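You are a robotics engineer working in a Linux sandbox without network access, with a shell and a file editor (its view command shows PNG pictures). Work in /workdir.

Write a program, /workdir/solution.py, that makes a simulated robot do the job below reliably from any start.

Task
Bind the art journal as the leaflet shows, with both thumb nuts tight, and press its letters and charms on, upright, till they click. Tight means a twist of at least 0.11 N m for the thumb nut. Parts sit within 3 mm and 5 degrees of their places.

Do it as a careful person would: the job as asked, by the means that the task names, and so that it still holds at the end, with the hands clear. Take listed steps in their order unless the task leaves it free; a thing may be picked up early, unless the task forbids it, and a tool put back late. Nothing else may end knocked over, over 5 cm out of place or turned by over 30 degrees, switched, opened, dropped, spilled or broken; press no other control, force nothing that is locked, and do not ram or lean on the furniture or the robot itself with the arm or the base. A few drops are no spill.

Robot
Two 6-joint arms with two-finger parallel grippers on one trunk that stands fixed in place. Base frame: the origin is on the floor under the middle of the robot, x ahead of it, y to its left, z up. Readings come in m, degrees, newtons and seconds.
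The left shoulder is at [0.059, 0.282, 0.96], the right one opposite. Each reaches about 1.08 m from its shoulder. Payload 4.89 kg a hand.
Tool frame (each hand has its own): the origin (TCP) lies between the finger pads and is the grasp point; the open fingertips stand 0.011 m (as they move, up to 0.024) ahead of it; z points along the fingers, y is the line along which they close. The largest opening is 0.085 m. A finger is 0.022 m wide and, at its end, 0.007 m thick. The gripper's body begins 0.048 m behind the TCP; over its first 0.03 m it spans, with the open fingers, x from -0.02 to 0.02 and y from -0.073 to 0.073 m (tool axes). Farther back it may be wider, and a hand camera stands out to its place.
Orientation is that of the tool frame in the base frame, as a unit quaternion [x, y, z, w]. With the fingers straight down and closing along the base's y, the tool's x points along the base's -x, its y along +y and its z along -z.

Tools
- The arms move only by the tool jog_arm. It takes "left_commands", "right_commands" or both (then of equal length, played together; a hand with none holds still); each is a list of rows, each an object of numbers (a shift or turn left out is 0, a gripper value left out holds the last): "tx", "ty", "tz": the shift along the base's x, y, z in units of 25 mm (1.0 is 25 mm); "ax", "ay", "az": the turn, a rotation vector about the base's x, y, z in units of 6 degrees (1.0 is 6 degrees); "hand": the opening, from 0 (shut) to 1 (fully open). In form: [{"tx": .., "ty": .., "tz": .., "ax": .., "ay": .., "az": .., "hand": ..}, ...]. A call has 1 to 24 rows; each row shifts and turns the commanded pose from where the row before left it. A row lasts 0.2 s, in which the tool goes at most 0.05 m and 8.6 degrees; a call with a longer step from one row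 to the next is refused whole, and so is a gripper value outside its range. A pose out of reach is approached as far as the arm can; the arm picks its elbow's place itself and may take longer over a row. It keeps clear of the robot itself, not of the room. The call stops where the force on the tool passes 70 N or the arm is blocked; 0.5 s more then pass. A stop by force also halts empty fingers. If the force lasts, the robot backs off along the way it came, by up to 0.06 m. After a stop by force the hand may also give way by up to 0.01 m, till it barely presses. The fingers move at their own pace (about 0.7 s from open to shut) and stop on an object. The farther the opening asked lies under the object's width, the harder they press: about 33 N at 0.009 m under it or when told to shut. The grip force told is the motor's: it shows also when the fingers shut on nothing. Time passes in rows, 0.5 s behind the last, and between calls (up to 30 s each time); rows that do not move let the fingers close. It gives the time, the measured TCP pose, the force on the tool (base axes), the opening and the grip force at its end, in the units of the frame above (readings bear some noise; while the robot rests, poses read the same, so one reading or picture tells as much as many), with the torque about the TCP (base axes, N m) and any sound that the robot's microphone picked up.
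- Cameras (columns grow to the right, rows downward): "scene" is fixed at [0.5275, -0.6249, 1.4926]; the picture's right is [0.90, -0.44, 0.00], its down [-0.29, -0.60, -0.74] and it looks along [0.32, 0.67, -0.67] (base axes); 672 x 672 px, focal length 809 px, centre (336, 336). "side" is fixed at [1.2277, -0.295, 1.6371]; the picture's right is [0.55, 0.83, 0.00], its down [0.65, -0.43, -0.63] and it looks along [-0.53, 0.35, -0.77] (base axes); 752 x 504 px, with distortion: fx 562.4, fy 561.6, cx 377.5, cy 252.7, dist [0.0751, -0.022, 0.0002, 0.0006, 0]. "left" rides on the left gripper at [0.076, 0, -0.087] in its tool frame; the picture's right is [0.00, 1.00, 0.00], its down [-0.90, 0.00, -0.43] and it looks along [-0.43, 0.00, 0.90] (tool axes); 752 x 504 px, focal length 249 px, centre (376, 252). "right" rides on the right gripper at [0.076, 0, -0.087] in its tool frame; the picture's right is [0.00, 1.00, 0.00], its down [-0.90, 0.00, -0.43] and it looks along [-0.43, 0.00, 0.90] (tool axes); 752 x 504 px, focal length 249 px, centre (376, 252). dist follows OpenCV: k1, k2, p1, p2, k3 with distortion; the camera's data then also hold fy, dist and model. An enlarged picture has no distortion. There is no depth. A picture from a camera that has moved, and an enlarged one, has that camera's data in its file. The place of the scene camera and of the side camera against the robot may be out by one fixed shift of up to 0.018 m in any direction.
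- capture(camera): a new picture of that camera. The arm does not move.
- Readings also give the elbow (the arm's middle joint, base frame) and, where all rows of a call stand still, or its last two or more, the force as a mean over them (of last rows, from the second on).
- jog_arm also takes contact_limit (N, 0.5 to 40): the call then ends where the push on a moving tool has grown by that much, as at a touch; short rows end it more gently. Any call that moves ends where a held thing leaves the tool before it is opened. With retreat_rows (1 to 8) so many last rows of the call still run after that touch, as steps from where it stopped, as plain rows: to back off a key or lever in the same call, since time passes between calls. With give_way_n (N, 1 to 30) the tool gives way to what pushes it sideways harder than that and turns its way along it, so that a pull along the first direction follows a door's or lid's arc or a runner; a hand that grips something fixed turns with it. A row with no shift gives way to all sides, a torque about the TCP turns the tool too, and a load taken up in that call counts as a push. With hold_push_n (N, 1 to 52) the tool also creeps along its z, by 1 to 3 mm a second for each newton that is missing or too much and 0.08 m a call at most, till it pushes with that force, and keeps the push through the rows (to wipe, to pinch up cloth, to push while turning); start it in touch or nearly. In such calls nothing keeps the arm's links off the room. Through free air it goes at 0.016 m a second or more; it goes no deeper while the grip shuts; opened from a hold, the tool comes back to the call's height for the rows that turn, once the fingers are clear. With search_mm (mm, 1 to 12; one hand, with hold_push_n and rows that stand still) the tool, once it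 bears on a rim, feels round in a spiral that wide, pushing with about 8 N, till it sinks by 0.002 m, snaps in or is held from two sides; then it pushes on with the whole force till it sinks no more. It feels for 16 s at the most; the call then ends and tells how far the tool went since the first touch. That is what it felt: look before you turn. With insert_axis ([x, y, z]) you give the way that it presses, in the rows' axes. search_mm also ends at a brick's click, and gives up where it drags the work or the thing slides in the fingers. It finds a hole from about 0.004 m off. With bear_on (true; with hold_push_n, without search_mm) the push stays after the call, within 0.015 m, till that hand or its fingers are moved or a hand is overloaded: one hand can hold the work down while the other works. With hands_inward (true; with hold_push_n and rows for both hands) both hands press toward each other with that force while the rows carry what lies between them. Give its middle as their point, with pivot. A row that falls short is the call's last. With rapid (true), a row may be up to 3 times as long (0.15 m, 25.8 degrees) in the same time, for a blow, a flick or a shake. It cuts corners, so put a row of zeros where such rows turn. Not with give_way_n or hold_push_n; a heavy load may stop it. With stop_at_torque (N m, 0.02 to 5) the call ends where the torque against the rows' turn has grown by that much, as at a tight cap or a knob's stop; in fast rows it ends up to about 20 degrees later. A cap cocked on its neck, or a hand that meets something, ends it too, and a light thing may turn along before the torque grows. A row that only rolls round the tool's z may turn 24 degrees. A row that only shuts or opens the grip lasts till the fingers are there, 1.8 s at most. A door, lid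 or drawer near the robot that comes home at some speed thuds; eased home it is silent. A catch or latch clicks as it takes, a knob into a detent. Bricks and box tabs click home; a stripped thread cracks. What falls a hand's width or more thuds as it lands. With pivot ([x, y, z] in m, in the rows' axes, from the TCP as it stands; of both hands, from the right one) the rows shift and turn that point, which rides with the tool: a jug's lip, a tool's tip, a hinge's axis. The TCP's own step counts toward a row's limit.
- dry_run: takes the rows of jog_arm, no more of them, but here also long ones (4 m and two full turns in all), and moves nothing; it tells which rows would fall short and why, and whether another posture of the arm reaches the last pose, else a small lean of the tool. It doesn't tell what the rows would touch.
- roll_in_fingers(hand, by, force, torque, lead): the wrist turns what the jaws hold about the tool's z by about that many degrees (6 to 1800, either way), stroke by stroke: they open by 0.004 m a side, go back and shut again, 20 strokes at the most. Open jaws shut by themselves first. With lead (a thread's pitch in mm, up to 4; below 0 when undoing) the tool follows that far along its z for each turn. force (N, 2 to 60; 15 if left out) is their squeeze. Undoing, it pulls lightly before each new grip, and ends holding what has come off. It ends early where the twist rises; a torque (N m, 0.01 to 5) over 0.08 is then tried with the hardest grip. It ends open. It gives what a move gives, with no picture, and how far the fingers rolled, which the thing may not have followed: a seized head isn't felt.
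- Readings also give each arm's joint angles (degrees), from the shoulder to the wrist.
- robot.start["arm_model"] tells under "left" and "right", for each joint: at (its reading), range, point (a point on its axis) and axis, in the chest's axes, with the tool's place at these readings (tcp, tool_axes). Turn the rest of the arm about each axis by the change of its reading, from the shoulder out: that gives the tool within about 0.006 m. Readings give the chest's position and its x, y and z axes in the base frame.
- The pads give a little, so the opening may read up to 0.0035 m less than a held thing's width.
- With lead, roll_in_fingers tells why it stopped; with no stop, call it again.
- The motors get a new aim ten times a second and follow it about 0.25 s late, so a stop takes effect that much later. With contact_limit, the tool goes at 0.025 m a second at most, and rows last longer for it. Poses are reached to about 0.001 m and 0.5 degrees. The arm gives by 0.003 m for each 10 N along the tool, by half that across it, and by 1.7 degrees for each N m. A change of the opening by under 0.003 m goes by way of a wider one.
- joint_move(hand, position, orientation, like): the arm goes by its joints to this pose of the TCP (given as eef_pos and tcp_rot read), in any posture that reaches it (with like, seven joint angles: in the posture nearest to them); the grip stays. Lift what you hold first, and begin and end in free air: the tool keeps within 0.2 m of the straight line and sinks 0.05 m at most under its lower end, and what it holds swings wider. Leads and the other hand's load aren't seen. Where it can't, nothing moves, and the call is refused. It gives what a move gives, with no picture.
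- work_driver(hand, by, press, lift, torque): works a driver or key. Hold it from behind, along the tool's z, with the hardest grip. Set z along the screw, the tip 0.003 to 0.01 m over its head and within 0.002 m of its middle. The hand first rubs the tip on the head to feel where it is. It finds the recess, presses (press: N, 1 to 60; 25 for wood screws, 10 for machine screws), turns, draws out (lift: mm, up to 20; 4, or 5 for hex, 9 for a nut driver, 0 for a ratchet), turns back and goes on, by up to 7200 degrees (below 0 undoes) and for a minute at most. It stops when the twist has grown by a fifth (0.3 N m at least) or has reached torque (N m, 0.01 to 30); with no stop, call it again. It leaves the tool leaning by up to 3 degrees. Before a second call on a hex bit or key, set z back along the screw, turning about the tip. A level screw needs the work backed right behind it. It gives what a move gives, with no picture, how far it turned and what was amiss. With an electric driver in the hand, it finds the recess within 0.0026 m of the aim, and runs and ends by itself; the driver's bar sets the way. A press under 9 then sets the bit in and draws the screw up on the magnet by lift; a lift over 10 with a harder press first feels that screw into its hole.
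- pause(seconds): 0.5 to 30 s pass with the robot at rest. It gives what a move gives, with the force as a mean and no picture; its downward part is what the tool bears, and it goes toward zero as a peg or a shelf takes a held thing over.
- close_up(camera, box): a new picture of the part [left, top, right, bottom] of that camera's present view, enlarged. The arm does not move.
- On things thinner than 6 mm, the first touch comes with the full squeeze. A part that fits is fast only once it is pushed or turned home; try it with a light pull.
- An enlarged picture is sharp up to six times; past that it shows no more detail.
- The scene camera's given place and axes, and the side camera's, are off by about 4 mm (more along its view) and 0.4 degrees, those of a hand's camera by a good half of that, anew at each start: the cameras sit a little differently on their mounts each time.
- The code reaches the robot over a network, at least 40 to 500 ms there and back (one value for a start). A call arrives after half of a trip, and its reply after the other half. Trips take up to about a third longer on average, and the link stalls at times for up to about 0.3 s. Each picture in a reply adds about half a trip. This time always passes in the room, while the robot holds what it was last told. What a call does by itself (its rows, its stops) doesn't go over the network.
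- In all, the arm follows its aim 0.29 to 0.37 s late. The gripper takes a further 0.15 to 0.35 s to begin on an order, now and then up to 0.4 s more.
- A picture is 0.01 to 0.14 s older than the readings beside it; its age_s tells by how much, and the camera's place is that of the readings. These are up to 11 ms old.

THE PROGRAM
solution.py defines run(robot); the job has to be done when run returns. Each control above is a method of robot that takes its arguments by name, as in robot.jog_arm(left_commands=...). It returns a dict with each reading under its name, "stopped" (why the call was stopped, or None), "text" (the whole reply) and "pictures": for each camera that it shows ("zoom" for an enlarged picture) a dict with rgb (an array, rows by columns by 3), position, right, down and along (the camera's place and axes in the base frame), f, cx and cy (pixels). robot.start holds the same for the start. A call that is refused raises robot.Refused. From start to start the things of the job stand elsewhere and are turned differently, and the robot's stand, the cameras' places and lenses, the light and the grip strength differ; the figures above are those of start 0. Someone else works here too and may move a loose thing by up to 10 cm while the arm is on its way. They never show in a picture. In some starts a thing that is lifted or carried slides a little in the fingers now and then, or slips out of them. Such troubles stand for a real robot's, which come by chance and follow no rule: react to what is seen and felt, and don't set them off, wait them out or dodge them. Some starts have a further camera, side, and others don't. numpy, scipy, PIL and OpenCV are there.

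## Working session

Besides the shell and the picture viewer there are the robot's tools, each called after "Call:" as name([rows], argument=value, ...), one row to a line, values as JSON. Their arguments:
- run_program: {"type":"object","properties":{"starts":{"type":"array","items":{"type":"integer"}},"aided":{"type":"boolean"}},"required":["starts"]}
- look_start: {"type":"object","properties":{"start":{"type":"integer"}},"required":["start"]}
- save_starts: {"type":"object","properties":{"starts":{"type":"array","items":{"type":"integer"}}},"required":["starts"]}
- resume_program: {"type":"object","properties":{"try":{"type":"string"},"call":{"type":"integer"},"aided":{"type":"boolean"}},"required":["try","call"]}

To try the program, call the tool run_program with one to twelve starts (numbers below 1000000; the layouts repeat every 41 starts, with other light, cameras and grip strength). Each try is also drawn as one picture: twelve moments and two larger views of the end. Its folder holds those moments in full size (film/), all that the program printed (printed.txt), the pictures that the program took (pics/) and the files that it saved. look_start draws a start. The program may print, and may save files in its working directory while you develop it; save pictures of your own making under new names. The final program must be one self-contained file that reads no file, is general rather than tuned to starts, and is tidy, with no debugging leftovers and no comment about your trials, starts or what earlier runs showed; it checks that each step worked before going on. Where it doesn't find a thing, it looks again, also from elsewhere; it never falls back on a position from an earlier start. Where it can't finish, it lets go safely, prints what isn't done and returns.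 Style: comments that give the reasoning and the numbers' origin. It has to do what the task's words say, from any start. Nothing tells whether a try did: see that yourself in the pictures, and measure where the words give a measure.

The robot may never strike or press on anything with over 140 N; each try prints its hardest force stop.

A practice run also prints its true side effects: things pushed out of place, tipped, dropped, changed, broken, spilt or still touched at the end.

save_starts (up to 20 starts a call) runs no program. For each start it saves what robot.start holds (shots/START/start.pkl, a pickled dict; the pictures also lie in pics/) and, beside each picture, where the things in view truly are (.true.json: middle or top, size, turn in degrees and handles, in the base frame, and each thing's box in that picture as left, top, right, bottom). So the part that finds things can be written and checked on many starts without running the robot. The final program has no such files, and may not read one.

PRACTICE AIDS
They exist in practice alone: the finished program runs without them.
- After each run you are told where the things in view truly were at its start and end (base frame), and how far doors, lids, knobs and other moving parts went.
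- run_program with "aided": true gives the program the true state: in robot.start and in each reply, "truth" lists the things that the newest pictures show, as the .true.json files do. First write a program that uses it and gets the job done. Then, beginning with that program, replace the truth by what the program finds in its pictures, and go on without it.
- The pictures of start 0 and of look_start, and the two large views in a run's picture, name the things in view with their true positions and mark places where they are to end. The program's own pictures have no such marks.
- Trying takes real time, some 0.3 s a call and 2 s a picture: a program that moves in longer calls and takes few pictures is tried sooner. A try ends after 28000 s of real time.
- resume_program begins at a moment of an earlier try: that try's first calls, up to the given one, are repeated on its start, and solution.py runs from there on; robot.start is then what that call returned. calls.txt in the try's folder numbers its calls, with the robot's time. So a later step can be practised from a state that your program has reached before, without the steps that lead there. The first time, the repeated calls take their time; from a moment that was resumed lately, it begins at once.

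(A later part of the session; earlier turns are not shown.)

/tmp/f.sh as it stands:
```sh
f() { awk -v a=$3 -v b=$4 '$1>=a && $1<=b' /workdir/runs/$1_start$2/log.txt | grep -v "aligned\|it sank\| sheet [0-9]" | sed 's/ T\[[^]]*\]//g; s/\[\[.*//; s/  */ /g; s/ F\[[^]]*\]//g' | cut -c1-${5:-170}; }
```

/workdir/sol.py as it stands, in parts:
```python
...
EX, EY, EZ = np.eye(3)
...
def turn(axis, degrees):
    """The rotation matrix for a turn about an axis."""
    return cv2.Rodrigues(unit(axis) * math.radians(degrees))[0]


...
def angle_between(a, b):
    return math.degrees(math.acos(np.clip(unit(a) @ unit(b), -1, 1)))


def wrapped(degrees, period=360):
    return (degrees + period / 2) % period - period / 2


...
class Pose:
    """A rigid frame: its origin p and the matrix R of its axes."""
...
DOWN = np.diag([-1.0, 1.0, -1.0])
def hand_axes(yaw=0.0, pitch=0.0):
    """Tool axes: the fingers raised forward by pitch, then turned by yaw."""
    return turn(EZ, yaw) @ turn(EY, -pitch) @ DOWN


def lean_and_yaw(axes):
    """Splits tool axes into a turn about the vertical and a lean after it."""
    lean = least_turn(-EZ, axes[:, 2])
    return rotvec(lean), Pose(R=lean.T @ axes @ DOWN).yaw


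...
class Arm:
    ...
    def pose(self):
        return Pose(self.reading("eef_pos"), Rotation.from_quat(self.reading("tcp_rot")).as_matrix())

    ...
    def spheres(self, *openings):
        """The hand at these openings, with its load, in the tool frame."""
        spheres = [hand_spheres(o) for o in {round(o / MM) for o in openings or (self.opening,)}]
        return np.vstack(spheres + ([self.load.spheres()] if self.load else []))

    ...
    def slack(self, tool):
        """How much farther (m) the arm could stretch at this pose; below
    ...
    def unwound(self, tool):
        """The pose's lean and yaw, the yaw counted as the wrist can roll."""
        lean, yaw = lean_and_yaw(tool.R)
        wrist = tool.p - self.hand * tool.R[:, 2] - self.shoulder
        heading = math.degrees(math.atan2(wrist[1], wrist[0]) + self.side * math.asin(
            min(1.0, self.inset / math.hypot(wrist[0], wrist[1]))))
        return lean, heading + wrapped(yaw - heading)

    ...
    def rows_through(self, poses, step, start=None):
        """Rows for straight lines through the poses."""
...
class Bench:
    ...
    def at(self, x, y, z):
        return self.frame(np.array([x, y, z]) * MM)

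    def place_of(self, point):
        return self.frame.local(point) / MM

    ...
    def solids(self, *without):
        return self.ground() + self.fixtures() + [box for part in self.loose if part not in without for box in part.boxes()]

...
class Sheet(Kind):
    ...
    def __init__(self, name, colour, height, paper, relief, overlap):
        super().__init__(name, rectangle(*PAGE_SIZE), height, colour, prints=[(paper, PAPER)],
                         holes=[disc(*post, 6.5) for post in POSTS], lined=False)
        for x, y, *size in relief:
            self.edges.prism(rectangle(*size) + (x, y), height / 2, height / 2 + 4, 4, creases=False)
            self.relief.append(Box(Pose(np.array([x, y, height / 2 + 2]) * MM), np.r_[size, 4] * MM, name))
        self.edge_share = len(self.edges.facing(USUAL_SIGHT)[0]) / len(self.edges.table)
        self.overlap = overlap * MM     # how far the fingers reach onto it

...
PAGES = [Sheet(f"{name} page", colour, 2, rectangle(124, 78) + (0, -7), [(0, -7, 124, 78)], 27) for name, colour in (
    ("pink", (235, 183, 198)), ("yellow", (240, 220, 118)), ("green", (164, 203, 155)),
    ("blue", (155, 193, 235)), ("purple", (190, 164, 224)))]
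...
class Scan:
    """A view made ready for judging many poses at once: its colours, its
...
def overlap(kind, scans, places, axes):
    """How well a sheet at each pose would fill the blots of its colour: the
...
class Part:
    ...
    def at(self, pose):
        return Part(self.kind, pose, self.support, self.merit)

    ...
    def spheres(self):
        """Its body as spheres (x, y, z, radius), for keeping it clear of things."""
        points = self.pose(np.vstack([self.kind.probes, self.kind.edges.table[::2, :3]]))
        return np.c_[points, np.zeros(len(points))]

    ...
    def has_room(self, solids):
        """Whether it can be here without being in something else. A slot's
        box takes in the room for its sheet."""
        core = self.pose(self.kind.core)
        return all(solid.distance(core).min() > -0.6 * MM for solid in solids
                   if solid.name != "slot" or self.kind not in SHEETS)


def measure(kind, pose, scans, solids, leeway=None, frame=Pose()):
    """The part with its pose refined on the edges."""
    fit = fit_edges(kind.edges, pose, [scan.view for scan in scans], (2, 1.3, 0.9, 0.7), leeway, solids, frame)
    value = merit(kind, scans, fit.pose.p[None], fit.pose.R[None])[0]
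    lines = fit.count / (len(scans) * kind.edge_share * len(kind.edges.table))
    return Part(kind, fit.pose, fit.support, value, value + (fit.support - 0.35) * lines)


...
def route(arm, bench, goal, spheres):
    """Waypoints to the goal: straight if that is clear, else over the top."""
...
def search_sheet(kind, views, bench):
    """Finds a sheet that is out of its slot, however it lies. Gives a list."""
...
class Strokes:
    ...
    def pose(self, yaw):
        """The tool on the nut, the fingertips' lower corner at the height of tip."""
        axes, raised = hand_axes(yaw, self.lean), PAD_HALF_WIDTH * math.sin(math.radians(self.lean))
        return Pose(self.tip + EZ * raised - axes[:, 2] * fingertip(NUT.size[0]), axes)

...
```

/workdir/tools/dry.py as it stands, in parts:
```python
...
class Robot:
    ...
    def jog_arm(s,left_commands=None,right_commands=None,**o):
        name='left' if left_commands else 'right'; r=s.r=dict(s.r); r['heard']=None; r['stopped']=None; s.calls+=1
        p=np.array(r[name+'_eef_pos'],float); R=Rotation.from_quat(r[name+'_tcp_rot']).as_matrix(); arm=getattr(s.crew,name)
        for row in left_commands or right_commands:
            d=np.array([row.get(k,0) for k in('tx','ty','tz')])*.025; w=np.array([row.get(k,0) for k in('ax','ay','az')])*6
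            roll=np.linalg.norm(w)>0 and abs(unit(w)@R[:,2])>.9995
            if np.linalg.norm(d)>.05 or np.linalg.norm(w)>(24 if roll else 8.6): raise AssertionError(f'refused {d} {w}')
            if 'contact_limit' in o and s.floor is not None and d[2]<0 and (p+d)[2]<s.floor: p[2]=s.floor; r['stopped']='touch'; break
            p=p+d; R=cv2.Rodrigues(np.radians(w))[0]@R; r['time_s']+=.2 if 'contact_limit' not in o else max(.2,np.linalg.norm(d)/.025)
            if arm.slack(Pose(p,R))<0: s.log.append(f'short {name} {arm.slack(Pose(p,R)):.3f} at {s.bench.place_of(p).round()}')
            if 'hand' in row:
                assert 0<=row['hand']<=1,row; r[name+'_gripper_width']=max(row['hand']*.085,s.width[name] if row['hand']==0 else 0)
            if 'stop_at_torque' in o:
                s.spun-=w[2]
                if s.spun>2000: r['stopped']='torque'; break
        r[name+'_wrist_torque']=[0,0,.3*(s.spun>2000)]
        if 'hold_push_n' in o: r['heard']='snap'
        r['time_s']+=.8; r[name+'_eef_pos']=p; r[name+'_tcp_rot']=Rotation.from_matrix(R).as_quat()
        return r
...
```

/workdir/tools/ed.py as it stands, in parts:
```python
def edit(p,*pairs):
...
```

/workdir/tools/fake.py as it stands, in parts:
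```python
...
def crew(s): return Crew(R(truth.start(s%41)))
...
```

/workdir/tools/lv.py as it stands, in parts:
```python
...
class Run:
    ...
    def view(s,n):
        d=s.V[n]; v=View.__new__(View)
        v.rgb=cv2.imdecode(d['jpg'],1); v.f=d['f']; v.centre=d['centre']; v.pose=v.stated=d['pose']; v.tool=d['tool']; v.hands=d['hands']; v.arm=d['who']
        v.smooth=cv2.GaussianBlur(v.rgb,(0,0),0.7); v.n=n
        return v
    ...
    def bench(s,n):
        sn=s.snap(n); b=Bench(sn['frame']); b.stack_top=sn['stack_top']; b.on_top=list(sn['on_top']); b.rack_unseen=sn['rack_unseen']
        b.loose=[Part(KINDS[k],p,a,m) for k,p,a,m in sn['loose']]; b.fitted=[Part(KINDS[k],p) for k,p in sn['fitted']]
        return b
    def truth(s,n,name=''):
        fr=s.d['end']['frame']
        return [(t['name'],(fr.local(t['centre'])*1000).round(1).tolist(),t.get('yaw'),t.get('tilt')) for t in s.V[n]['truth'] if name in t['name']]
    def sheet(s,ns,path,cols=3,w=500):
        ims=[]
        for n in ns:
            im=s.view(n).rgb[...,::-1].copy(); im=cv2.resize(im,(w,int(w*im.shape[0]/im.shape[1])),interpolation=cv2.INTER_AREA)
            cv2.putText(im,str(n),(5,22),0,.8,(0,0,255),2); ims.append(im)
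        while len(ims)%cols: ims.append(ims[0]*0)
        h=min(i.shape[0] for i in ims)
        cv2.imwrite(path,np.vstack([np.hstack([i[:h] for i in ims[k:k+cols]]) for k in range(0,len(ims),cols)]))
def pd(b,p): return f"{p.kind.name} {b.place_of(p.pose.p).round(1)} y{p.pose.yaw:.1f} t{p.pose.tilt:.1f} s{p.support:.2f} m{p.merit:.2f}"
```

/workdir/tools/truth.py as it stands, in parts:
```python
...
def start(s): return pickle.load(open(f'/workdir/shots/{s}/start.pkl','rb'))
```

```bash
cd /workdir; sed -n 8,22p tools/lv.py | cut -c1-220; python3 - <<'EOF'
import sys; sys.path[:0]=['.','tools']
from sol import *
import lv, fake
r=lv.Run('024_start21')
for n in (86,87,88,89):
    v=r.V[n]; b=r.bench(n)
    print(n,v['t'],v['who'],[(b.place_of(p.p).round(),np.degrees(lean_and_yaw(p.R)[0]).round(),round(lean_and_yaw(p.R)[1])) for p,o in v['hands']])
c=fake.crew(21); b=r.bench(88); v=r.V[88]
def put(c,name,pose,o):
    c.readings=dict(c.readings); c.readings[name+'_eef_pos']=pose.p; c.readings[name+'_tcp_rot']=Rotation.from_matrix(pose.R).as_quat(); c.readings[name+'_gripper_width']=o
put(c,'left',*v['hands'][1]); put(c,'right',*r.V[87]['hands'][1])
arm=c.left; print('slack',arm.slack(arm.pose))
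goal=Pose([.48,.45,b.frame.p[2]+.27],DOWN); way=route(arm,b,goal,arm.spheres()); print([b.place_of(p.p).round() for p in way])
rows=arm.rows_through(way,.04); print(len(rows),[{k:round(x,2) for k,x in q.items()} for q in rows[:2]])
EOF
```

```text
    def __init__(s,name):
        s.d=pickle.load(open(f'/workdir/runs/{name}/V.pkl','rb')); s.V=s.d['views']
    def view(s,n):
        d=s.V[n]; v=View.__new__(View)
        v.rgb=cv2.imdecode(d['jpg'],1); v.f=d['f']; v.centre=d['centre']; v.pose=v.stated=d['pose']; v.tool=d['tool']; v.hands=d['hands']; v.arm=d['who']
        v.smooth=cv2.GaussianBlur(v.rgb,(0,0),0.7); v.n=n
        return v
    def snap(s,n): return s.d['end'] if n is None else s.V[n]['snap']
    def bench(s,n):
        sn=s.snap(n); b=Bench(sn['frame']); b.stack_top=sn['stack_top']; b.on_top=list(sn['on_top']); b.rack_unseen=sn['rack_unseen']
        b.loose=[Part(KINDS[k],p,a,m) for k,p,a,m in sn['loose']]; b.fitted=[Part(KINDS[k],p) for k,p in sn['fitted']]
        return b
    def truth(s,n,name=''):
        fr=s.d['end']['frame']
        return [(t['name'],(fr.local(t['centre'])*1000).round(1).tolist(),t.get('yaw'),t.get('tilt')) for t in s.V[n]['truth'] if name in t['name']]
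86 1051.6 left [(array([-30., 327.,  71.]), array([-0.,  0.,  0.]), 89), (array([-379., -409.,  271.]), array([ 0., -0.,  0.]), 0)]
87 1063.0 left [(array([-52., -38., 106.]), array([0., 0., 0.]), 90), (array([-379., -409.,  271.]), array([ 0., -0.,  0.]), 0)]
88 1075.8 right [(array([-139.,   80.,   62.]), array([  4., -24.,   0.]), -17), (array([-52., -38., 127.]), array([1., 0., 0.]), 90)]
89 1104.7 left [(array([-125.,  194.,  198.]), array([-15., -26.,   0.]), -30), (array([-377., -410.,  269.]), array([-0., -0.,  0.]), 0)]
slack -1.0
[array([-378.,  490.,  270.])]
16 [{'tx': -0.81, 'ty': 1.32, 'tz': 0.36, 'ax': -0.02, 'ay': 0.02, 'az': -0.93}, {'tx': -0.81, 'ty': 1.32, 'tz': 0.36, 'ax': -0.02, 'ay': 0.01, 'az': -0.93}]
```

```bash
cd /workdir; python3 - <<'EOF'
import sys; sys.path[:0]=['.','tools']
from sol import *
import lv, fake
r=lv.Run('024_start21')
c=fake.crew(21); b=r.bench(88); v=r.V[88]
arm=c.left; print(arm.limits, arm.shoulder)
p=v['hands'][1][0]; print(p.p, arm.unwound(p), arm.slack(p), arm.slack(r.V[87]['hands'][0][0]))
for y in (80,85,88,89,90,91,95,100,120): print(y,arm.slack(Pose(p.p,hand_axes(y))),end='; ')
print(c.robot.start.keys())
EOF
sed -n 1,12p runs/024_start21/printed.txt | cut -c1-200; ls runs/024_start21/pics | tail -3
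```

```text
[[-170.  170.]
 [ -95.  112.]
 [   0.    0.]
 [   2.  164.]
 [ -66.  273.]
 [-170.  170.]
 [-175.  175.]] [0.06 0.42 0.96]
[ 0.81 -0.08  0.92] (array([0.02, 0.01, 0.  ]), 89.67583803859169) -1.0 0.009289994037311677
80 0.005321038296478231; 85 0.005321038296478231; 88 0.005321038296478231; 89 0.005321038296478231; 90 0.005321038296478231; 91 0.005321038296478231; 95 0.005321038296478231; 100 0.005321038296478231; 120 0.005321038296478231; dict_keys(['stopped', 'text', 'time_s', 'left_eef_pos', 'left_tcp_rot', 'left_contact_force', 'left_wrist_torque', 'left_gripper_width', 'left_gripper_force', 'left_joint angles', 'left_elbow', 'right_eef_pos', 'right_tcp_rot', 'right_contact_force', 'right_wrist_torque', 'right_gripper_width', 'right_gripper_force', 'right_joint angles', 'right_elbow', 'chest position', 'chest axes', 'pictures', 'arm_model'])
Trying again: the spine bar did not come up with the jaws.
Trying again: the spine bar is not where it was seen.
Trying again: the letter D slipped out of the fingers.
Trying again: the right arm finds no clear way.
Stopped: no books charm can be found. Not done: the books charm, the heart charm, the bear charm, the last check.
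650_zoom.png
652_zoom.json
652_zoom.png
```

```bash
cd /workdir; . /tmp/f.sh; for s in 40 22 18; do echo == $s; f 024 $s 0 2000 165 | grep -v "push\|resists\|stock views\|HEARD" | grep -B4 -A1 MISHAP | sed 's/ r p\[.*//' | grep -v "=====\|^--"; done | head -64
```

```text
== 40
 1007.1 touch l p[-51.2 10.4 97.2] w22.2/32.7 short [-0.3 -0.5 -3.2]
 1007.1 felt on [-51.1 11.3 75. ] mouth [-50.9 10.8 79.2]
 1010.0 pick letter A [ 88.1 -114.9 5. ] y-10.6 t0.0 s0.92 m0.58 | err[-0. -0. -0.3] ty-11 tt0 -> r D c50 yaw79 lean12 o34 in[-3. 0. 23.4]
 1018.5 MISHAP the letter A is not where it was seen [ 88.1 -114.9 5. ] view 77 l p[-379.2 389.8 270.2] w26.7/0.1
 1031.4 letter A [ 5.9 -88.3 5. ] y-25.1 t0.0 s0.90 m0.59 | err[-0.2 -0.4 -0.3] ty-25 tt0
 1105.4 touch l p[-51.7 -36.3 98.1] w22.1/33.2 short [ 0.1 0. -5.9]
 1105.4 felt on [-51.5 -32.8 77.4] mouth [-51.4 -33.2 79.4]
 1108.2 pick books charm [ 18.3 -365.3 27.7] y-120.8 t7.7 s0.46 m0.54 -> r D c46 yaw60 lean11 o36 in[ 0. 0. 23.8]
 1117.4 MISHAP the books charm is not where it was seen [ 18.3 -365.3 27.7] view 93 l p[-377.8 389.3 269.5] w27.5/0.1
 1162.8 books charm [ 26.4 160.2 5. ] y0.5 t0.0 s0.87 m0.51
 1194.4 grip l p[-120.9 -175.7 21.7] w22.1/33.1
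 1196.1 picked l p[-120.9 -175.3 46.6] w22.1/32.5
 1204.4 load [108] moved 6.7 [ 2.2 0.5 -5.1] [-4.1 4.5 -0.2] heart charm [53.9 6.7 91.2] y-2.2 t6.1 s0.65 m0.31
 1208.9 load [109, 110] moved 2.7 [-1.4 0. 1.7] [-0. -2.6 0. ] heart charm [53.2 6.9 89.3] y-2.1 t4.5 s0.71 m0.38
 1208.9 MISHAP the heart charm has slid too far in the fingers [53.1 7.6 79.5] view 110 l p[ 46.6 10.7 109.1] w22.1/32.6
 1211.2 set_down heart charm
== 22
 834.9 pick spine bar [138.6 251.7 -5.5] y-93.8 t0.0 s0.66 m0.63 | err[0.2 6.7 0.3] ty86 tt0 -> l D c9 yaw-94 lean0 o28 in[ 0. 0. 21.2]
 846.5 confirm 84 spine bar [139. 252. -5.5] y-93.8 t0.0 s0.54 m0.42 | err[0.6 6.9 0.3] ty86 tt0
 851.7 grip l p[139.3 252.1 15.7] w18.0/24.6
 853.5 picked l p[138.8 252.1 40.6] w18.0/24.0
 853.5 MISHAP the left arm finds no clear way [ 0. 44. 114.1] view 84 l p[138.8 252.1 40.6] w18.0/24.0
 859.9 set_down spine bar
 1240.0 pick letter D [-85.7 369.8 5. ] y91.5 t0.0 s0.81 m0.45 | err[-0.2 0.7 -0.1] ty91 tt0 -> l D c42 yaw1 lean12 o34 in[ 3. 0. 24.9]
 1245.8 confirm 101 letter D [-85.6 369.8 5. ] y92.2 t0.0 s0.80 m0.47 | err[-0. 0.7 -0.1] ty91 tt0
 1251.0 grip l p[-82.1 357.7 33.9] w2.1/18.9
 1254.9 MISHAP the letter D did not come up with the jaws [-85.6 369.8 5. ] view 101 l p[-82.1 349.2 77.9] w34.0/0.0
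 1263.5 letter D [-85.5 369.2 5. ] y91.3 t0.0 s0.80 m0.49 | err[ 0.1 0.1 -0.1] ty91 tt0
 1370.9 pick bear charm [-30.3 97.4 5. ] y121.1 t0.0 s0.84 m0.41 -> l D c22 yaw-59 lean5 o50 in[ 3. 0. 20.]
 1379.8 confirm 115 bear charm [-29.8 97.6 5. ] y121.6 t0.0 s0.60 m0.47
 1383.1 touch l p[-28.4 96.9 29.8] w49.8/0.1 short [-0.8 -0.3 -4.6]
 1384.7 MISHAP the fingers do not get round the bear charm [-29.8 97.6 5. ] view 115 l p[-30.8 100.4 74.4] w49.8/0.1
 1393.1 bear charm [-30. 97.5 5. ] y121.0 t0.0 s0.88 m0.49
 1393.1 pick bear charm [-30. 97.5 5. ] y121.0 t0.0 s0.88 m0.49 -> l D c53 yaw121 lean5 o50 in[-3. 0. 20.]
 1402.3 confirm 119 bear charm [-29.7 97.7 5. ] y121.0 t0.0 s0.50 m0.49
 1405.7 touch l p[-28.6 96.4 29.6] w50.2/0.2 short [-0.4 0.2 -4.4]
 1407.4 MISHAP the fingers do not get round the bear charm [-29.7 97.7 5. ] view 119 l p[-30.3 99.9 74.5] w50.2/0.1
 1418.7 bear charm [-30. 97.6 5. ] y120.8 t0.0 s0.89 m0.48
== 18
 1063.2 pick letter D [-115.8 225. 0.3] y-93.8 t90.6 s0.82 m0.31 | err[ 0.5 -0.2 -0.7] ty95 tt90 -> l restage c116 yaw-4 lean22 o32 in[-3. 0. 17.3]
 1067.9 confirm 74 letter D [-115.6 225.1 0.3] y-93.8 t90.6 s0.70 m0.29 | err[ 0.7 -0.1 -0.7] ty95 tt90
 1071.2 touch l p[-107.7 225.5 25.7] w31.9/0.0 short [-4.2 -0.6 -8.2]
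 1072.9 MISHAP the fingers do not get round the letter D [-115.6 225.1 0.3] view 74 l p[-90.8 224.3 67.5] w31.9/0.0
 1081.8 letter D [-115.8 225.3 1. ] y-93.3 t90.5 s0.85 m0.40 | err[0.5 0.1 0.1] ty95 tt90
```

```bash
cd /workdir; cat src/55_survey.py | sed -n '/^def take_stock/,$p'; sed -n '/^def overlap/,/^def showing/p' src/48_finder.py | head -75; grep -n "Sheet(" src/45_kinds.py | cut -c1-220
```

```text
def take_stock(bench, views):
    """Brings the list of loose parts up to date with the pictures."""
    for kind in filter(bench.missing, SHEETS):
        bench.loose += search_sheet(kind, views, bench)
    known = [part for part in bench.loose if part.kind in SMALL_KINDS]
    solids = bench.solids(*known)
    scans = [Scan(view, solids) for view in views]
    for part in sorted(known, key=lambda part: SMALL_KINDS.index(part.kind)):
        near = showing(scans, part.pose(part.kind.probes), share=0.75)
        if len(near) > 1:
            bench.loose.remove(part)
            part = levelled(measure(part.kind, part.pose, near, bench.solids()), near, bench.solids())
            if not part.plain_to_see:
                continue
            bench.loose.append(part)
        for scan in scans:
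            scan.cover(part)
    # Other things of like colours lie behind the mat, so that comes last. A
    # part on its side may show none of its telling colours.
    spots = bench.spots()
    behind = bench.place_of(spots)[:, 0] > 140
    for ranking, where in ((likely_places, ~behind), (odd_places, ~behind), (likely_places, behind)):
        for kind in SMALL_KINDS:
            search(kind, scans, ranking, spots[where], bench)


def look_round(crew, bench, point, radius=0.11):
    # A sheet that has fallen may lie as high as the tops of those in the rack.
    height, radius = (0.06, 0.15) if any(map(bench.missing, SHEETS)) else (0.01, radius)
    take_stock(bench, views_round(crew, bench, np.r_[point[:2], bench.frame.p[2] + height], radius))


def survey(crew):
    """Calibrates both cameras and finds the bench and the parts on it."""
    bench, of_jig = find_bench(crew)
    of_bench = bench_views(crew, bench)
    park(crew.left, bench)
    of_jig += calibration_views(crew.right, bench)
    of_rack = rack_views(crew, bench)
    if not calibrate(of_jig + of_bench + of_rack):
        raise Trouble("the hand cameras could not be calibrated")
    bench.frame = fit_jig(bench.frame, of_jig + of_bench[:5]).pose
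    read_rack(bench, of_rack)
    take_stock(bench, of_bench)
    if any(map(bench.missing, SMALL_KINDS)):
        take_stock(bench, bench_views(crew, bench, aside=60))
    for part in [part for part in bench.loose if part.kind in SMALL_KINDS and part.support < 0.68]:
        look_round(crew, bench, part.pose.p, 0.04 + part.kind.size.max() / 2.5)
    return bench


def look_for(crew, bench, kind):
    """Searches the whole bench till a part of the kind is found; for a sheet,
    first along the way from the rack to the jig."""
    for y in (-200, -20, -350) if kind in SHEETS else ():
        if not bench.lying(kind):
            look_round(crew, bench, bench.at(-30, y, 0))
    for aside in (0, -50, 60, 120):
        if bench.lying(kind):
            return
        take_stock(bench, bench_views(crew, bench, aside))
        if not bench.lying(kind):
            take_stock(bench, rack_views(crew, bench))
    if not bench.lying(kind):
        raise Trouble(f"no {kind.name} can be found")
def overlap(kind, scans, places, axes):
    """How well a sheet at each pose would fill the blots of its colour: the
    area that they have in common, over the area of both together. It is far
    more forgiving than merit, but blind to which way round the sheet is."""
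    points = kind.probes[kind.normals[:, 2] < -0.5] * (1, 1, 0)
    common, together = 0, 1e-6
    for scan in scans:
        blot, camera = scan.blot(kind.body), scan.view.pose
        local = camera.R.T @ axes @ points.T + camera.local(places)[:, :, None]
        # Taken a little nearer, it is not hidden by what it lies on.
        v, u, shows = scan.locate(0.98 * local)
        cell = v // Scan.COARSE, u // Scan.COARSE
        slant = np.abs(np.einsum("ni,ni->n", axes[:, :, 2], camera.p - places))
        area = (shows & scan.unhidden[cell]) * slant[:, None] / np.maximum(local[:, 2], 0.05) ** 3 * kind.size[:2].prod() / len(points)
        inside = (area * blot[cell]).sum(1)
        common += inside
        together += area.sum(1) + blot.sum() * (Scan.COARSE / scan.view.f) ** 2 - inside
    return common / together


def climb(kind, scans, poses, first_step, last_step, freedom=np.ones(6), frame=Pose(), score=merit):
    """Improves the poses by ever smaller random steps (mm), and drops the
    worst on the way. Gives the rest, the best first. Freedom scales the steps
    along and about the axes of a frame that rides on the part."""
    random, tries = np.random.default_rng(0), 32
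    places, axes = np.array([pose.p for pose in poses]), np.array([pose.R for pose in poses])
    scores = score(kind, scans, places, axes)
    # A turn about each axis is sized by how far it moves the part's edges.
    levers = np.sqrt((kind.size ** 2).sum() - kind.size ** 2 @ frame.R ** 2) / 3
    for size in np.geomspace(first_step, last_step, 10) * MM:
        kept = np.argsort(-scores)[:min(24, max(4, round(0.85 * len(scores))))]
        places, axes, scores = places[kept], axes[kept], scores[kept]
        steps = random.normal(size=(len(places) * tries, 6)) * size * freedom / np.r_[1, 1, 1, levers]
        steps *= random.random(steps.shape) < 0.6
        turns = Rotation.from_rotvec(steps[:, 3:] @ frame.R.T).as_matrix()
        shifts = steps[:, :3] @ frame.R.T + frame.p - turns @ frame.p
        old_axes = np.repeat(axes, tries, 0)
        new_places, new_axes = np.repeat(places, tries, 0) + (old_axes @ shifts[..., None])[..., 0], old_axes @ turns
        new = score(kind, scans, new_places, new_axes)
        best = new.reshape(-1, tries).argmax(1) + tries * np.arange(len(places))
        better = new[best] > scores
        places[better], axes[better], scores[better] = new_places[best[better]], new_axes[best[better]], new[best[better]]
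    return [Pose(places[k], axes[k]) for k in np.argsort(-scores)[:4]]


class Part:
    """A part and its pose. Support and merit say how well the pictures bore
    that pose out, rank how it compares with other poses in those pictures."""

    def __init__(self, kind, pose, support=1.0, merit=1.0, rank=0.0):
        self.kind, self.pose = kind, pose
        self.support, self.merit, self.rank = support, merit, rank

    @property
    def sure(self):
        return self.support > 0.45 and self.merit > 0.2 and self.support + self.merit > 0.9

    @property
    def plain_to_see(self):
        return self.sure and self.support > 0.6

    def at(self, pose):
        return Part(self.kind, pose, self.support, self.merit)

    def surroundings(self, margin=0.02):
        """Points that a picture of it should take in."""
        signs = np.array(list(itertools.product((-1, 1), repeat=3)))
        return self.pose(signs * (self.kind.size / 2 + margin * np.array([1, 1, 0.3])))

    def spheres(self):
        """Its body as spheres (x, y, z, radius), for keeping it clear of things."""
        points = self.pose(np.vstack([self.kind.probes, self.kind.edges.table[::2, :3]]))
        return np.c_[points, np.zeros(len(points))]

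    def boxes(self):
95:class Sheet(Kind):
149:PAGES = [Sheet(f"{name} page", colour, 2, rectangle(124, 78) + (0, -7), [(0, -7, 124, 78)], 27) for name, colour in (
152:COVER = Sheet("front cover", (78, 72, 78), 4, rectangle(142, 82) + (0, -9), [(x, y, 8, 8) for _, x, y in ORNAMENTS], 16)
```

```bash
cd /workdir; sed -n '/^def resting_poses/,/^def read_rack/p' src/48_finder.py src/55_survey.py | head -62; sed -n '/^def views_round/,/^def /p' src/55_survey.py | head -22; python3 - <<'EOF'
import sys; sys.path[:0]=['.','tools']
import lv
r=lv.Run('024_start11'); r.sheet([31,32,33,34,35,36],'/tmp/a.png',3,500)
EOF
```

```text
def resting_poses(kind, bench, spots, count=40000):
    """Random poses in which a sheet could rest near the spots: one edge about
    level, and its lowest corner on the mat, on the rack or on the stack."""
    random = np.random.default_rng(0)
    angles = np.c_[random.uniform(0, 360, count), random.normal(0, 10, count), random.uniform(0, 360, count)]
    axes = Rotation.from_euler("ZYX", angles, degrees=True).as_matrix()
    axes[::5] = axes[::5] @ turn(EZ, 90)
    places = random.choice(spots, count) - np.einsum("nij,nj->ni", axes, 0.8 * random.choice(kind.probes, count))
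    ground = random.choice([0, 0, 0, 20, bench.stack_top], count) * MM
    places[:, 2] = bench.frame.p[2] + ground + np.abs(axes[:, 2]) @ kind.size / 2
    return places, axes


def search_sheet(kind, views, bench):
    """Finds a sheet that is out of its slot, however it lies. Gives a list."""
    solids = bench.solids()
    scans = [Scan(view, solids) for view in views]
    ranges = np.arange(-150, 151, 8), np.arange(-480, 300, 8), np.arange(0, 120, 8)
    spots = bench.frame(np.stack(np.meshgrid(*ranges), -1).reshape(-1, 3) * MM)
    votes = np.zeros(len(spots))
    for scan in scans:
        v, u, shows = scan.locate(scan.view.pose.local(spots).T)
        votes += shows * (scan.blot(kind.body)[v // Scan.COARSE, u // Scan.COARSE] - 0.3)
    if votes.max() < 0.5:
        return []
    places, axes = resting_poses(kind, bench, spots[votes > 0.55 * votes.max()])
    rough, parts = [], []
    for score in (overlap, functools.partial(merit, stride=2)):
        starts = [Pose(places[k], axes[k]) for k in np.argsort(-score(kind, scans, places, axes))[:24]]
        rough += climb(kind, scans, starts, 25, 3, score=score)
    for number, pose in enumerate(rough):
        if all(np.linalg.norm(pose.p - other.p) > 6 * MM for other in rough[:number]):
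            parts.append(settle(kind, showing(scans, pose(kind.probes), 0.1) or scans[:4], kind.lookalikes(pose), solids))
    best = max(parts, key=lambda part: part.rank + part.has_room(solids))
    # Its back looks the same either way round; most likely it has turned little.
    near = showing(scans, best.pose(kind.probes), 0.1) or scans[:4]
    best = max((measure(kind, pose, near, solids) for pose in kind.lookalikes(best.pose)),
               key=lambda part: part.rank + 0.04 * part.pose.R[0, 0])
    return [best] if best.support > 0.5 and best.merit > 0.25 and best.has_room(solids) else []


def take_stock(bench, views):
    """Brings the list of loose parts up to date with the pictures."""
    for kind in filter(bench.missing, SHEETS):
        bench.loose += search_sheet(kind, views, bench)
    known = [part for part in bench.loose if part.kind in SMALL_KINDS]
    solids = bench.solids(*known)
    scans = [Scan(view, solids) for view in views]
    for part in sorted(known, key=lambda part: SMALL_KINDS.index(part.kind)):
        near = showing(scans, part.pose(part.kind.probes), share=0.75)
        if len(near) > 1:
            bench.loose.remove(part)
            part = levelled(measure(part.kind, part.pose, near, bench.solids()), near, bench.solids())
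            if not part.plain_to_see:
                continue
            bench.loose.append(part)
        for scan in scans:
            scan.cover(part)
    # Other things of like colours lie behind the mat, so that comes last. A
    # part on its side may show none of its telling colours.
    spots = bench.spots()
    behind = bench.place_of(spots)[:, 0] > 140
def views_round(crew, bench, point, radius):
    """Pictures of a spot from three sides."""
    arm = crew.left if bench.place_of(point)[1] > -150 else crew.right
    park(arm.other, bench)
    return [view_from(arm, bench, ball(point, radius), point + bench.frame.R @ np.array(way) * (0.11 + radius))
            for way in ((-0.6, 0.35, 0.9), (0, 0.05, 1.1), (-0.3, -0.5, 0.95))]


def slot_pose(bench, y):
```

View /tmp/a.png

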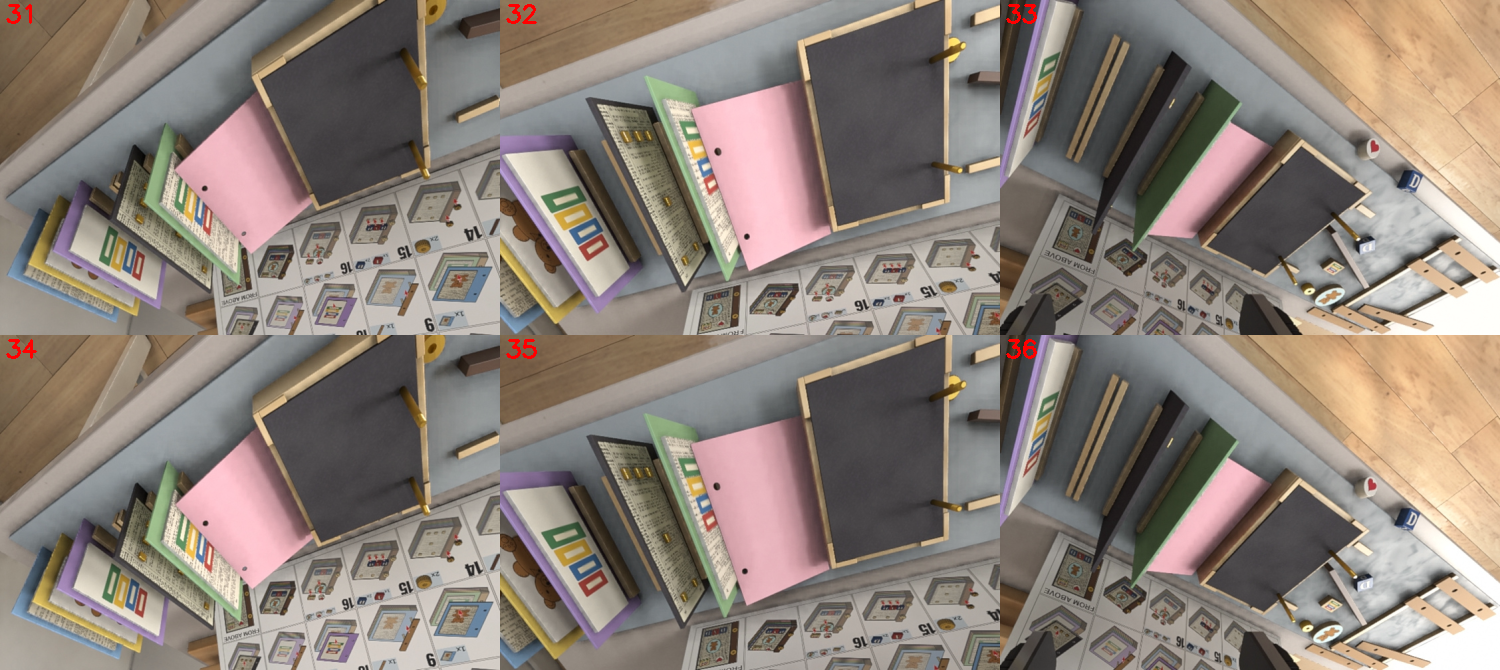

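```bash
cd /workdir; sed -n '/^def measure(/,/^def levelled/p' src/48_finder.py; sed -n '/def has_room/,/^$/p' src/48_finder.py; OMP_NUM_THREADS=1 python3 - <<'EOF'
import sys; sys.path[:0]=['.','tools']
from sol import *
import lv, sol
r=lv.Run('024_start11'); k=PAGES[0]
for ns in ([34,35,36],[37,38,39]):
    b=r.bench(ns[0]); b.loose=[p for p in b.loose if p.kind is not k]; solids=b.solids(); scans=[Scan(r.view(n),solids) for n in ns]
    t=r.truth(ns[1],'pink'); print(t)
    for yaw in (0,-3):
        pose=Pose(b.at(16,-108,27),turn(EZ,yaw)@turn(EX,-153)); p=measure(k,pose,scans,solids); print(lv.pd(b,p),p.rank,p.has_room(solids))
    m=sol.measure
    def mm(*a,**kw):
        p=m(*a,**kw); last.append(p); return p
    last=[]; sol.measure=mm; print([lv.pd(b,p) for p in search_sheet(k,[r.view(n) for n in ns],b)]); sol.measure=m
    for p in last[-4:]: print('  ',lv.pd(b,p),round(p.rank,2),p.has_room(solids))
EOF
```

```text
def measure(kind, pose, scans, solids, leeway=None, frame=Pose()):
    """The part with its pose refined on the edges."""
    fit = fit_edges(kind.edges, pose, [scan.view for scan in scans], (2, 1.3, 0.9, 0.7), leeway, solids, frame)
    value = merit(kind, scans, fit.pose.p[None], fit.pose.R[None])[0]
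    lines = fit.count / (len(scans) * kind.edge_share * len(kind.edges.table))
    return Part(kind, fit.pose, fit.support, value, value + (fit.support - 0.35) * lines)


def settle(kind, scans, poses, solids):
    """The best part that can be made of some rough poses."""
    def best_of(poses, *parts):
        return max([measure(kind, pose, scans, solids) for pose in poses] + list(parts),
                   key=lambda part: part.rank + part.has_room(solids))

    poses = climb(kind, scans, poses, 4, 1)[:2]
    # The outline alone fits in several ways; the print or the holes decide.
    part = best_of(climb(kind, scans, [alike for pose in poses for alike in kind.lookalikes(pose)], 2, 0.4))
    if part.merit > 0.15 and not (part.plain_to_see and part.has_room(solids)):
        # Most likely it rests squarely on one of its faces.
        heading = math.degrees(math.atan2(part.pose.R[1, 0], part.pose.R[0, 0]))
        resting = [climb(kind, scans, [Pose(part.pose.p, turn(EZ, heading + yaw) @ face) for yaw in range(0, 360, 30)],
                         4, 0.5, np.array([1, 1, 1, 0, 0, 1]), Pose(R=face.T))[0] for face in kind.faces()]
        part = best_of(resting, part)
    # A strip has the bar's outline, but is lighter.
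    if kind is BAR and merit(STRIP, scans, part.pose.p[None], part.pose.R[None])[0] > part.merit + 0.12:
        return Part(kind, part.pose, 0, 0)
    if kind.plain and part.pose.tilt > 90:
        part.pose = part.pose @ Pose(R=turn(EX, 180))
    return levelled(part, scans, solids)


def levelled(part, scans, solids):
    def has_room(self, solids):
        """Whether it can be here without being in something else. A slot's
        box takes in the room for its sheet."""
        core = self.pose(self.kind.core)
        return all(solid.distance(core).min() > -0.6 * MM for solid in solids
                   if solid.name != "slot" or self.kind not in SHEETS)

[('pink journal page', [16.0, -109.0, 24.3], 90.0, 153)]
pink page [  15.6 -108.4   27.1] y5.7 t151.6 s0.10 m0.24 0.04087017155228895 True
pink page [  16.  -107.8   27.1] y-5.0 t152.1 s0.12 m0.25 0.0688258679413763 True
[]
   pink page [   6.3 -112.5   37.9] y-137.3 t179.6 s0.29 m0.43 0.38 True
   pink page [   6.6 -112.8   37.3] y-42.4 t179.4 s0.28 m0.42 0.36 True
   pink page [   6.7 -112.8   37.1] y180.0 t0.5 s0.30 m0.12 0.08 True
   pink page [   6.5 -112.7   37.1] y0.0 t0.4 s0.30 m0.11 0.07 True
[('pink journal page', [16.0, -109.0, 24.3], 90.0, 153)]
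pink page [  16.7 -108.    25.6] y4.3 t152.1 s0.18 m0.19 0.07205466251220062 True
pink page [  16.  -108.    25.6] y-7.2 t152.7 s0.17 m0.18 0.06213566097786982 True
['pink page [  15.6 -107.9   25.5] y-0.0 t152.2 s0.51 m0.43']
   pink page [  15.6 -107.9   25.5] y-0.0 t152.2 s0.51 m0.43 0.57 True
   pink page [  15.5 -107.9   25.5] y180.0 t152.2 s0.45 m0.41 0.5 True
   pink page [  15.5 -107.9   25.5] y-0.1 t27.8 s0.44 m0.24 0.32 True
   pink page [  15.6 -107.9   25.5] y180.0 t27.7 s0.52 m0.26 0.42 True
```

```bash
cd /workdir; sed -n '/^class Edges/,/^class Fit/p' src/35_shapes.py | head -62; sed -n '/^def fit_edges/,/^def /p' src/35_shapes.py | head -50; cat tools/sh.py | cut -c1-200
```

```text
class Edges:
    """Points on a shape's edges. Each has its edge's direction, the normals
    of the two faces that meet there, and whether the edge shows as a crease
    or only as the outline. All lengths are given in mm."""

    def __init__(self):
        self.table = np.zeros((0, 13))

    def add(self, rows):
        self.table = np.vstack([self.table, np.reshape(rows, (-1, 13))])

    def line(self, start, end, face_a, face_b, crease, spacing):
        start, end = np.array(start, float), np.array(end, float)
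        count = max(1, round(np.linalg.norm(end - start) / spacing))
        self.add([np.r_[(start + part * (end - start)) * MM, unit(end - start), face_a, face_b, crease]
                  for part in (np.arange(count) + 0.5) / count])

    def prism(self, outline, low, high, spacing, creases=True):
        corners = len(outline)
        sides = [np.append(unit((outline[(k + 1) % corners] - outline[k])[::-1] * (1, -1)), 0)
                 for k in range(corners)]
        for k, side in enumerate(sides):
            a, b = outline[k], outline[(k + 1) % corners]
            self.line((*a, high), (*b, high), EZ, side, creases, spacing)
            self.line((*a, low), (*b, low), -EZ, side, creases, spacing)
            self.line((*a, low), (*a, high), sides[k - 1], side, creases and corners == 4, spacing)
        return self

    def rim(self, outline, z, face=EZ, spacing=np.inf):
        """A closed line that is drawn on, or cut into, a face."""
        for a, b in zip(outline, np.roll(outline, -1, axis=0)):
            self.line((*a, z), (*b, z), face, face, True, spacing)
        return self

    def facing(self, eye):
        """The points and directions that show from an eye in the shape's frame."""
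        sight = unit(eye - self.table[:, :3])
        a, b = ((sight * self.table[:, k:k + 3]).sum(1) for k in (6, 9))
        shows = ((a > 0) != (b > 0)) | ((np.minimum(a, b) > 0.2) & (self.table[:, 12] > 0))
        return self.table[shows, :3], self.table[shows, 3:6]


def edge_evidence(view, points, directions, reach):
    """Looks across each projected edge, as far as reach (m), for the sharpest
    change of colour. Gives the pixels, the normals, pixels per metre, how far
    off (m) the change lies and how plain it is, from 0 to 1."""
    pixels = view.project(points)
    tangent = unit(view.project(points + directions * 0.1 * MM) - pixels)
    normal = tangent[:, ::-1] * (1, -1)
    scale = view.f / view.pose.local(points)[:, 2]
    span = max(2.0, reach * np.median(scale))
    stride = max(0.5, span / 14)
    steps = np.arange(-math.ceil(span / stride) - 2, math.ceil(span / stride) + 3) * stride
    line = pixels[:, None] + normal[:, None] * steps[:, None]
    ahead, behind = (sample(view.smooth, line + side * tangent[:, None] * max(1.0, stride)).astype(np.float32)
                     for side in (1, -1))
    profile = (ahead + behind) / 2
    # Contrast counts relative to the brightness, and a change along the edge
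    # tells of some other line that merely crosses this one.
    level = 40 + profile.mean((1, 2))[:, None]
    across = np.linalg.norm(profile[:, 2:] - profile[:, :-2], axis=2) / level / min(1.0, 2 * stride)
    sideways = np.linalg.norm(ahead - behind, axis=2)[:, 1:-1] / level
def fit_edges(edges, pose, views, reaches=(3, 2, 1.2, 0.7), leeway=None, solids=(), frame=Pose()):
    """Moves the shape till its edges lie on those in the views; the solids
    may hide some of it. Leeway says how far (mm and degrees) it may be from
    the given pose, along and about the axes of a frame that rides on it."""
    start = pose
    leeway = np.array((10, 10, 10, 20, 20, 20) if leeway is None else leeway, float)
    in_frame = np.block([[frame.R.T, frame.R.T @ np.cross(np.eye(3), frame.p).T], [np.zeros((3, 3)), frame.R.T]])
    prior = in_frame.T @ np.diag(np.r_[leeway[:3] * MM, np.radians(leeway[3:])] ** -2) @ in_frame
    for reach in np.array(reaches) * MM:
        slopes, offsets, plain, grain = [], [], [], []
        for view in views:
            local, directions = edges.facing(pose.local(view.pose.p))
            seen = in_sight(view, pose(local), solids)
            if seen.sum() < 5:
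                continue
            local, points = local[seen], pose(local[seen])
            pixels, normal, scale, offset, clear = edge_evidence(view, points, directions[seen] @ pose.R.T, reach)
            # The way, in the shape's axes, in which a point moves across its edge.
            slant = -((pixels - view.centre) / view.f * normal).sum(1)
            way = np.c_[normal, slant] @ view.pose.R.T @ pose.R
            slopes.append(np.c_[way, np.cross(local, way)])
            offsets.append(offset)
            plain.append(clear)
            grain.append(1 / scale)
        if not slopes:
            return Fit(pose)
        slopes, offsets, plain, grain = map(np.concatenate, (slopes, offsets, plain, grain))
        drift, step = pose.offset_from(start), np.zeros(6)
        # Neighbouring points share their errors, so each counts for little.
        noise = 0.3 * MM + grain
        for width in reach * np.array([0.7, 0.5, 0.35, 0.25]):
            weight = plain / (1 + ((offsets - slopes @ step) / np.maximum(width, 0.5 * grain)) ** 2) ** 2 / noise ** 2
            normal_matrix = slopes.T @ (slopes * weight[:, None]) + prior
            step = np.linalg.solve(normal_matrix, slopes.T @ (weight * offsets) - prior @ drift)
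        pose = pose.nudged(step)
    near = np.abs(offsets - slopes @ step) < 0.2 * MM + 0.7 * grain
    return Fit(pose, float(np.mean(plain * near)), len(plain))


def plan_view(view, frame, x_range, y_range, pixel):
"""offline tests of the sheet search"""
import sys,time; sys.path.insert(0,'/workdir/tools')
from lv import *
CASES=[('022_start25','front cover',[61,62,63]),('022_start25','front cover',range(64,72)),('022_start25','front cover',[72,73]),
('022_start36','pink page',[24,25,26]),('022_start130','yellow page',[28,29,30]),('022_start130','yellow page',range(31,39)),('022_start130','yellow page',[39,40]),
('022_start131','pink page',[23,24,25]),('022_start131','pink page',[27,28,29]),('022_start136','pink page',[24,25,26]),('021_start19','green page',[36,37,38]),
('022_start129','yellow page',[29,30,31]),('022_start129','yellow page',[50,51])]
def rack_cases(name):
    r=Run(name); ns=[n for n,v in enumerate(r.V) if v['who']=='right' and (not v['snap'] or v['snap']['rack_unseen'])][-2:]
    return [(name,k.name,ns) for k in SHEETS]
def one(name,kn,ns,show=None):
    r=Run(name); ns=list(ns); k=KINDS[kn]
    b=r.bench(ns[-1])
    if b.rack_unseen: b=r.bench(next(n for n in range(len(r.V)) if r.V[n]['snap'] and not r.V[n]['snap']['rack_unseen']))
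    was=b.lying(k); b.loose=[p for p in b.loose if p.kind is not k]
    t=time.process_time(); f=search_sheet(k,[r.view(n) for n in ns],b)
    tr=[x for n in ns for x in r.truth(n,kn)][:1]
    print(name[4:],len(ns),f'{time.process_time()-t:.1f}s',[pd(b,p)+f' err {np.linalg.norm(b.place_of(p.pose.p)-tr[0][1]) if tr else -1:.1f}'+(f' rot {np.degrees(np.linalg.norm(p.pose.offset_from(was[
if __name__=='__main__':
    a=sys.argv[1:]
    for c in ([CASES[int(i)] for i in a] if a and a[0].isdigit() else rack_cases(a[0]) if a else CASES): one(*c)
```

```bash
cd /workdir; python3 - <<'EOF'
import sys; sys.path.insert(0,'tools')
from ed import edit
edit('src/35_shapes.py',
('''        self.table = np.zeros((0, 13))
''','''        self.table = np.zeros((0, 13))
        self.relief_from = None     # the rows from this one on show only from above
'''),
('''        return self.table[shows, :3], self.table[shows, 3:6]''','''        if self.relief_from and eye[2] < 0:
            shows[self.relief_from:] = False
        return self.table[shows, :3], self.table[shows, 3:6]'''))
edit('src/45_kinds.py',('''        for x, y, *size in relief:''','''        self.edges.relief_from = len(self.edges.table)
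        for x, y, *size in relief:'''))
EOF
python3 tools/build.py exp/full.py; cat > /tmp/t1.py <<'EOF'
import sys; sys.path[:0]=['.','tools']
from sol import *
import lv, sol
r=lv.Run('024_start11'); k=PAGES[0]
b=r.bench(37); b.loose=[p for p in b.loose if p.kind is not k]; solids=b.solids()
T=search_sheet(k,[r.view(n) for n in (37,38,39)],b)[0]; print(lv.pd(b,T))
ns=(34,35,36); scans=[Scan(r.view(n),solids) for n in ns]
p=measure(k,T.pose,scans,solids); print('true',lv.pd(b,p),p.rank,overlap(k,scans,p.pose.p[None],p.pose.R[None]))
st=sol.settle
def s2(kind,sc,poses,solids):
    q=st(kind,sc,poses,solids); o=poses[0]; print(' rough',b.place_of(o.p).round(),round(angle_between(o.R[:,2]*np.sign(o.R[:,2]@T.pose.R[:,2]),T.pose.R[:,2])),round(wrapped(np.degrees(np.arctan2(o.R[1,0],o.R[0,0])),180)),overlap(k,scans,o.p[None],o.R[None]).round(2),'->',lv.pd(b,q),round(q.rank,2)); return q
sol.settle=s2
print([lv.pd(b,p) for p in search_sheet(k,[r.view(n) for n in ns],b)])
EOF
OMP_NUM_THREADS=1 python3 /tmp/t1.py
```

```text
pink page [  15.6 -107.9   25.5] y-0.0 t152.2 s0.77 m0.43
true pink page [  15.6 -108.3   26.2] y-1.6 t152.6 s0.80 m0.44 0.6641588503972236 [0.99671422]
 rough [   6. -112.   36.] 7 0 [1.16] -> pink page [   8.9 -112.6   37.8] y142.1 t179.5 s0.29 m0.44 0.41
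 rough [   8. -109.   44.] 11 3 [1.1] -> pink page [  14.8 -113.8   35.7] y-156.1 t174.1 s0.42 m0.45 0.49
 rough [  18. -122.   17.] 35 4 [0.79] -> pink page [  24.8 -118.6    9. ] y-0.2 t0.0 s0.18 m0.19 0.06
 rough [  14. -120.   32.] 11 -1 [0.86] -> pink page [  15.6 -119.5   32.6] y5.5 t161.2 s0.35 m0.44 0.44
 rough [  28. -117.    4.] 26 1 [0.48] -> pink page [  21.1 -120.2    0.6] y-101.1 t145.7 s0.56 m0.46 0.5
 rough [  12. -121.   23.] 17 1 [0.85] -> pink page [  15.6 -118.5    8.1] y-3.2 t178.9 s0.30 m0.45 0.43
[]
```

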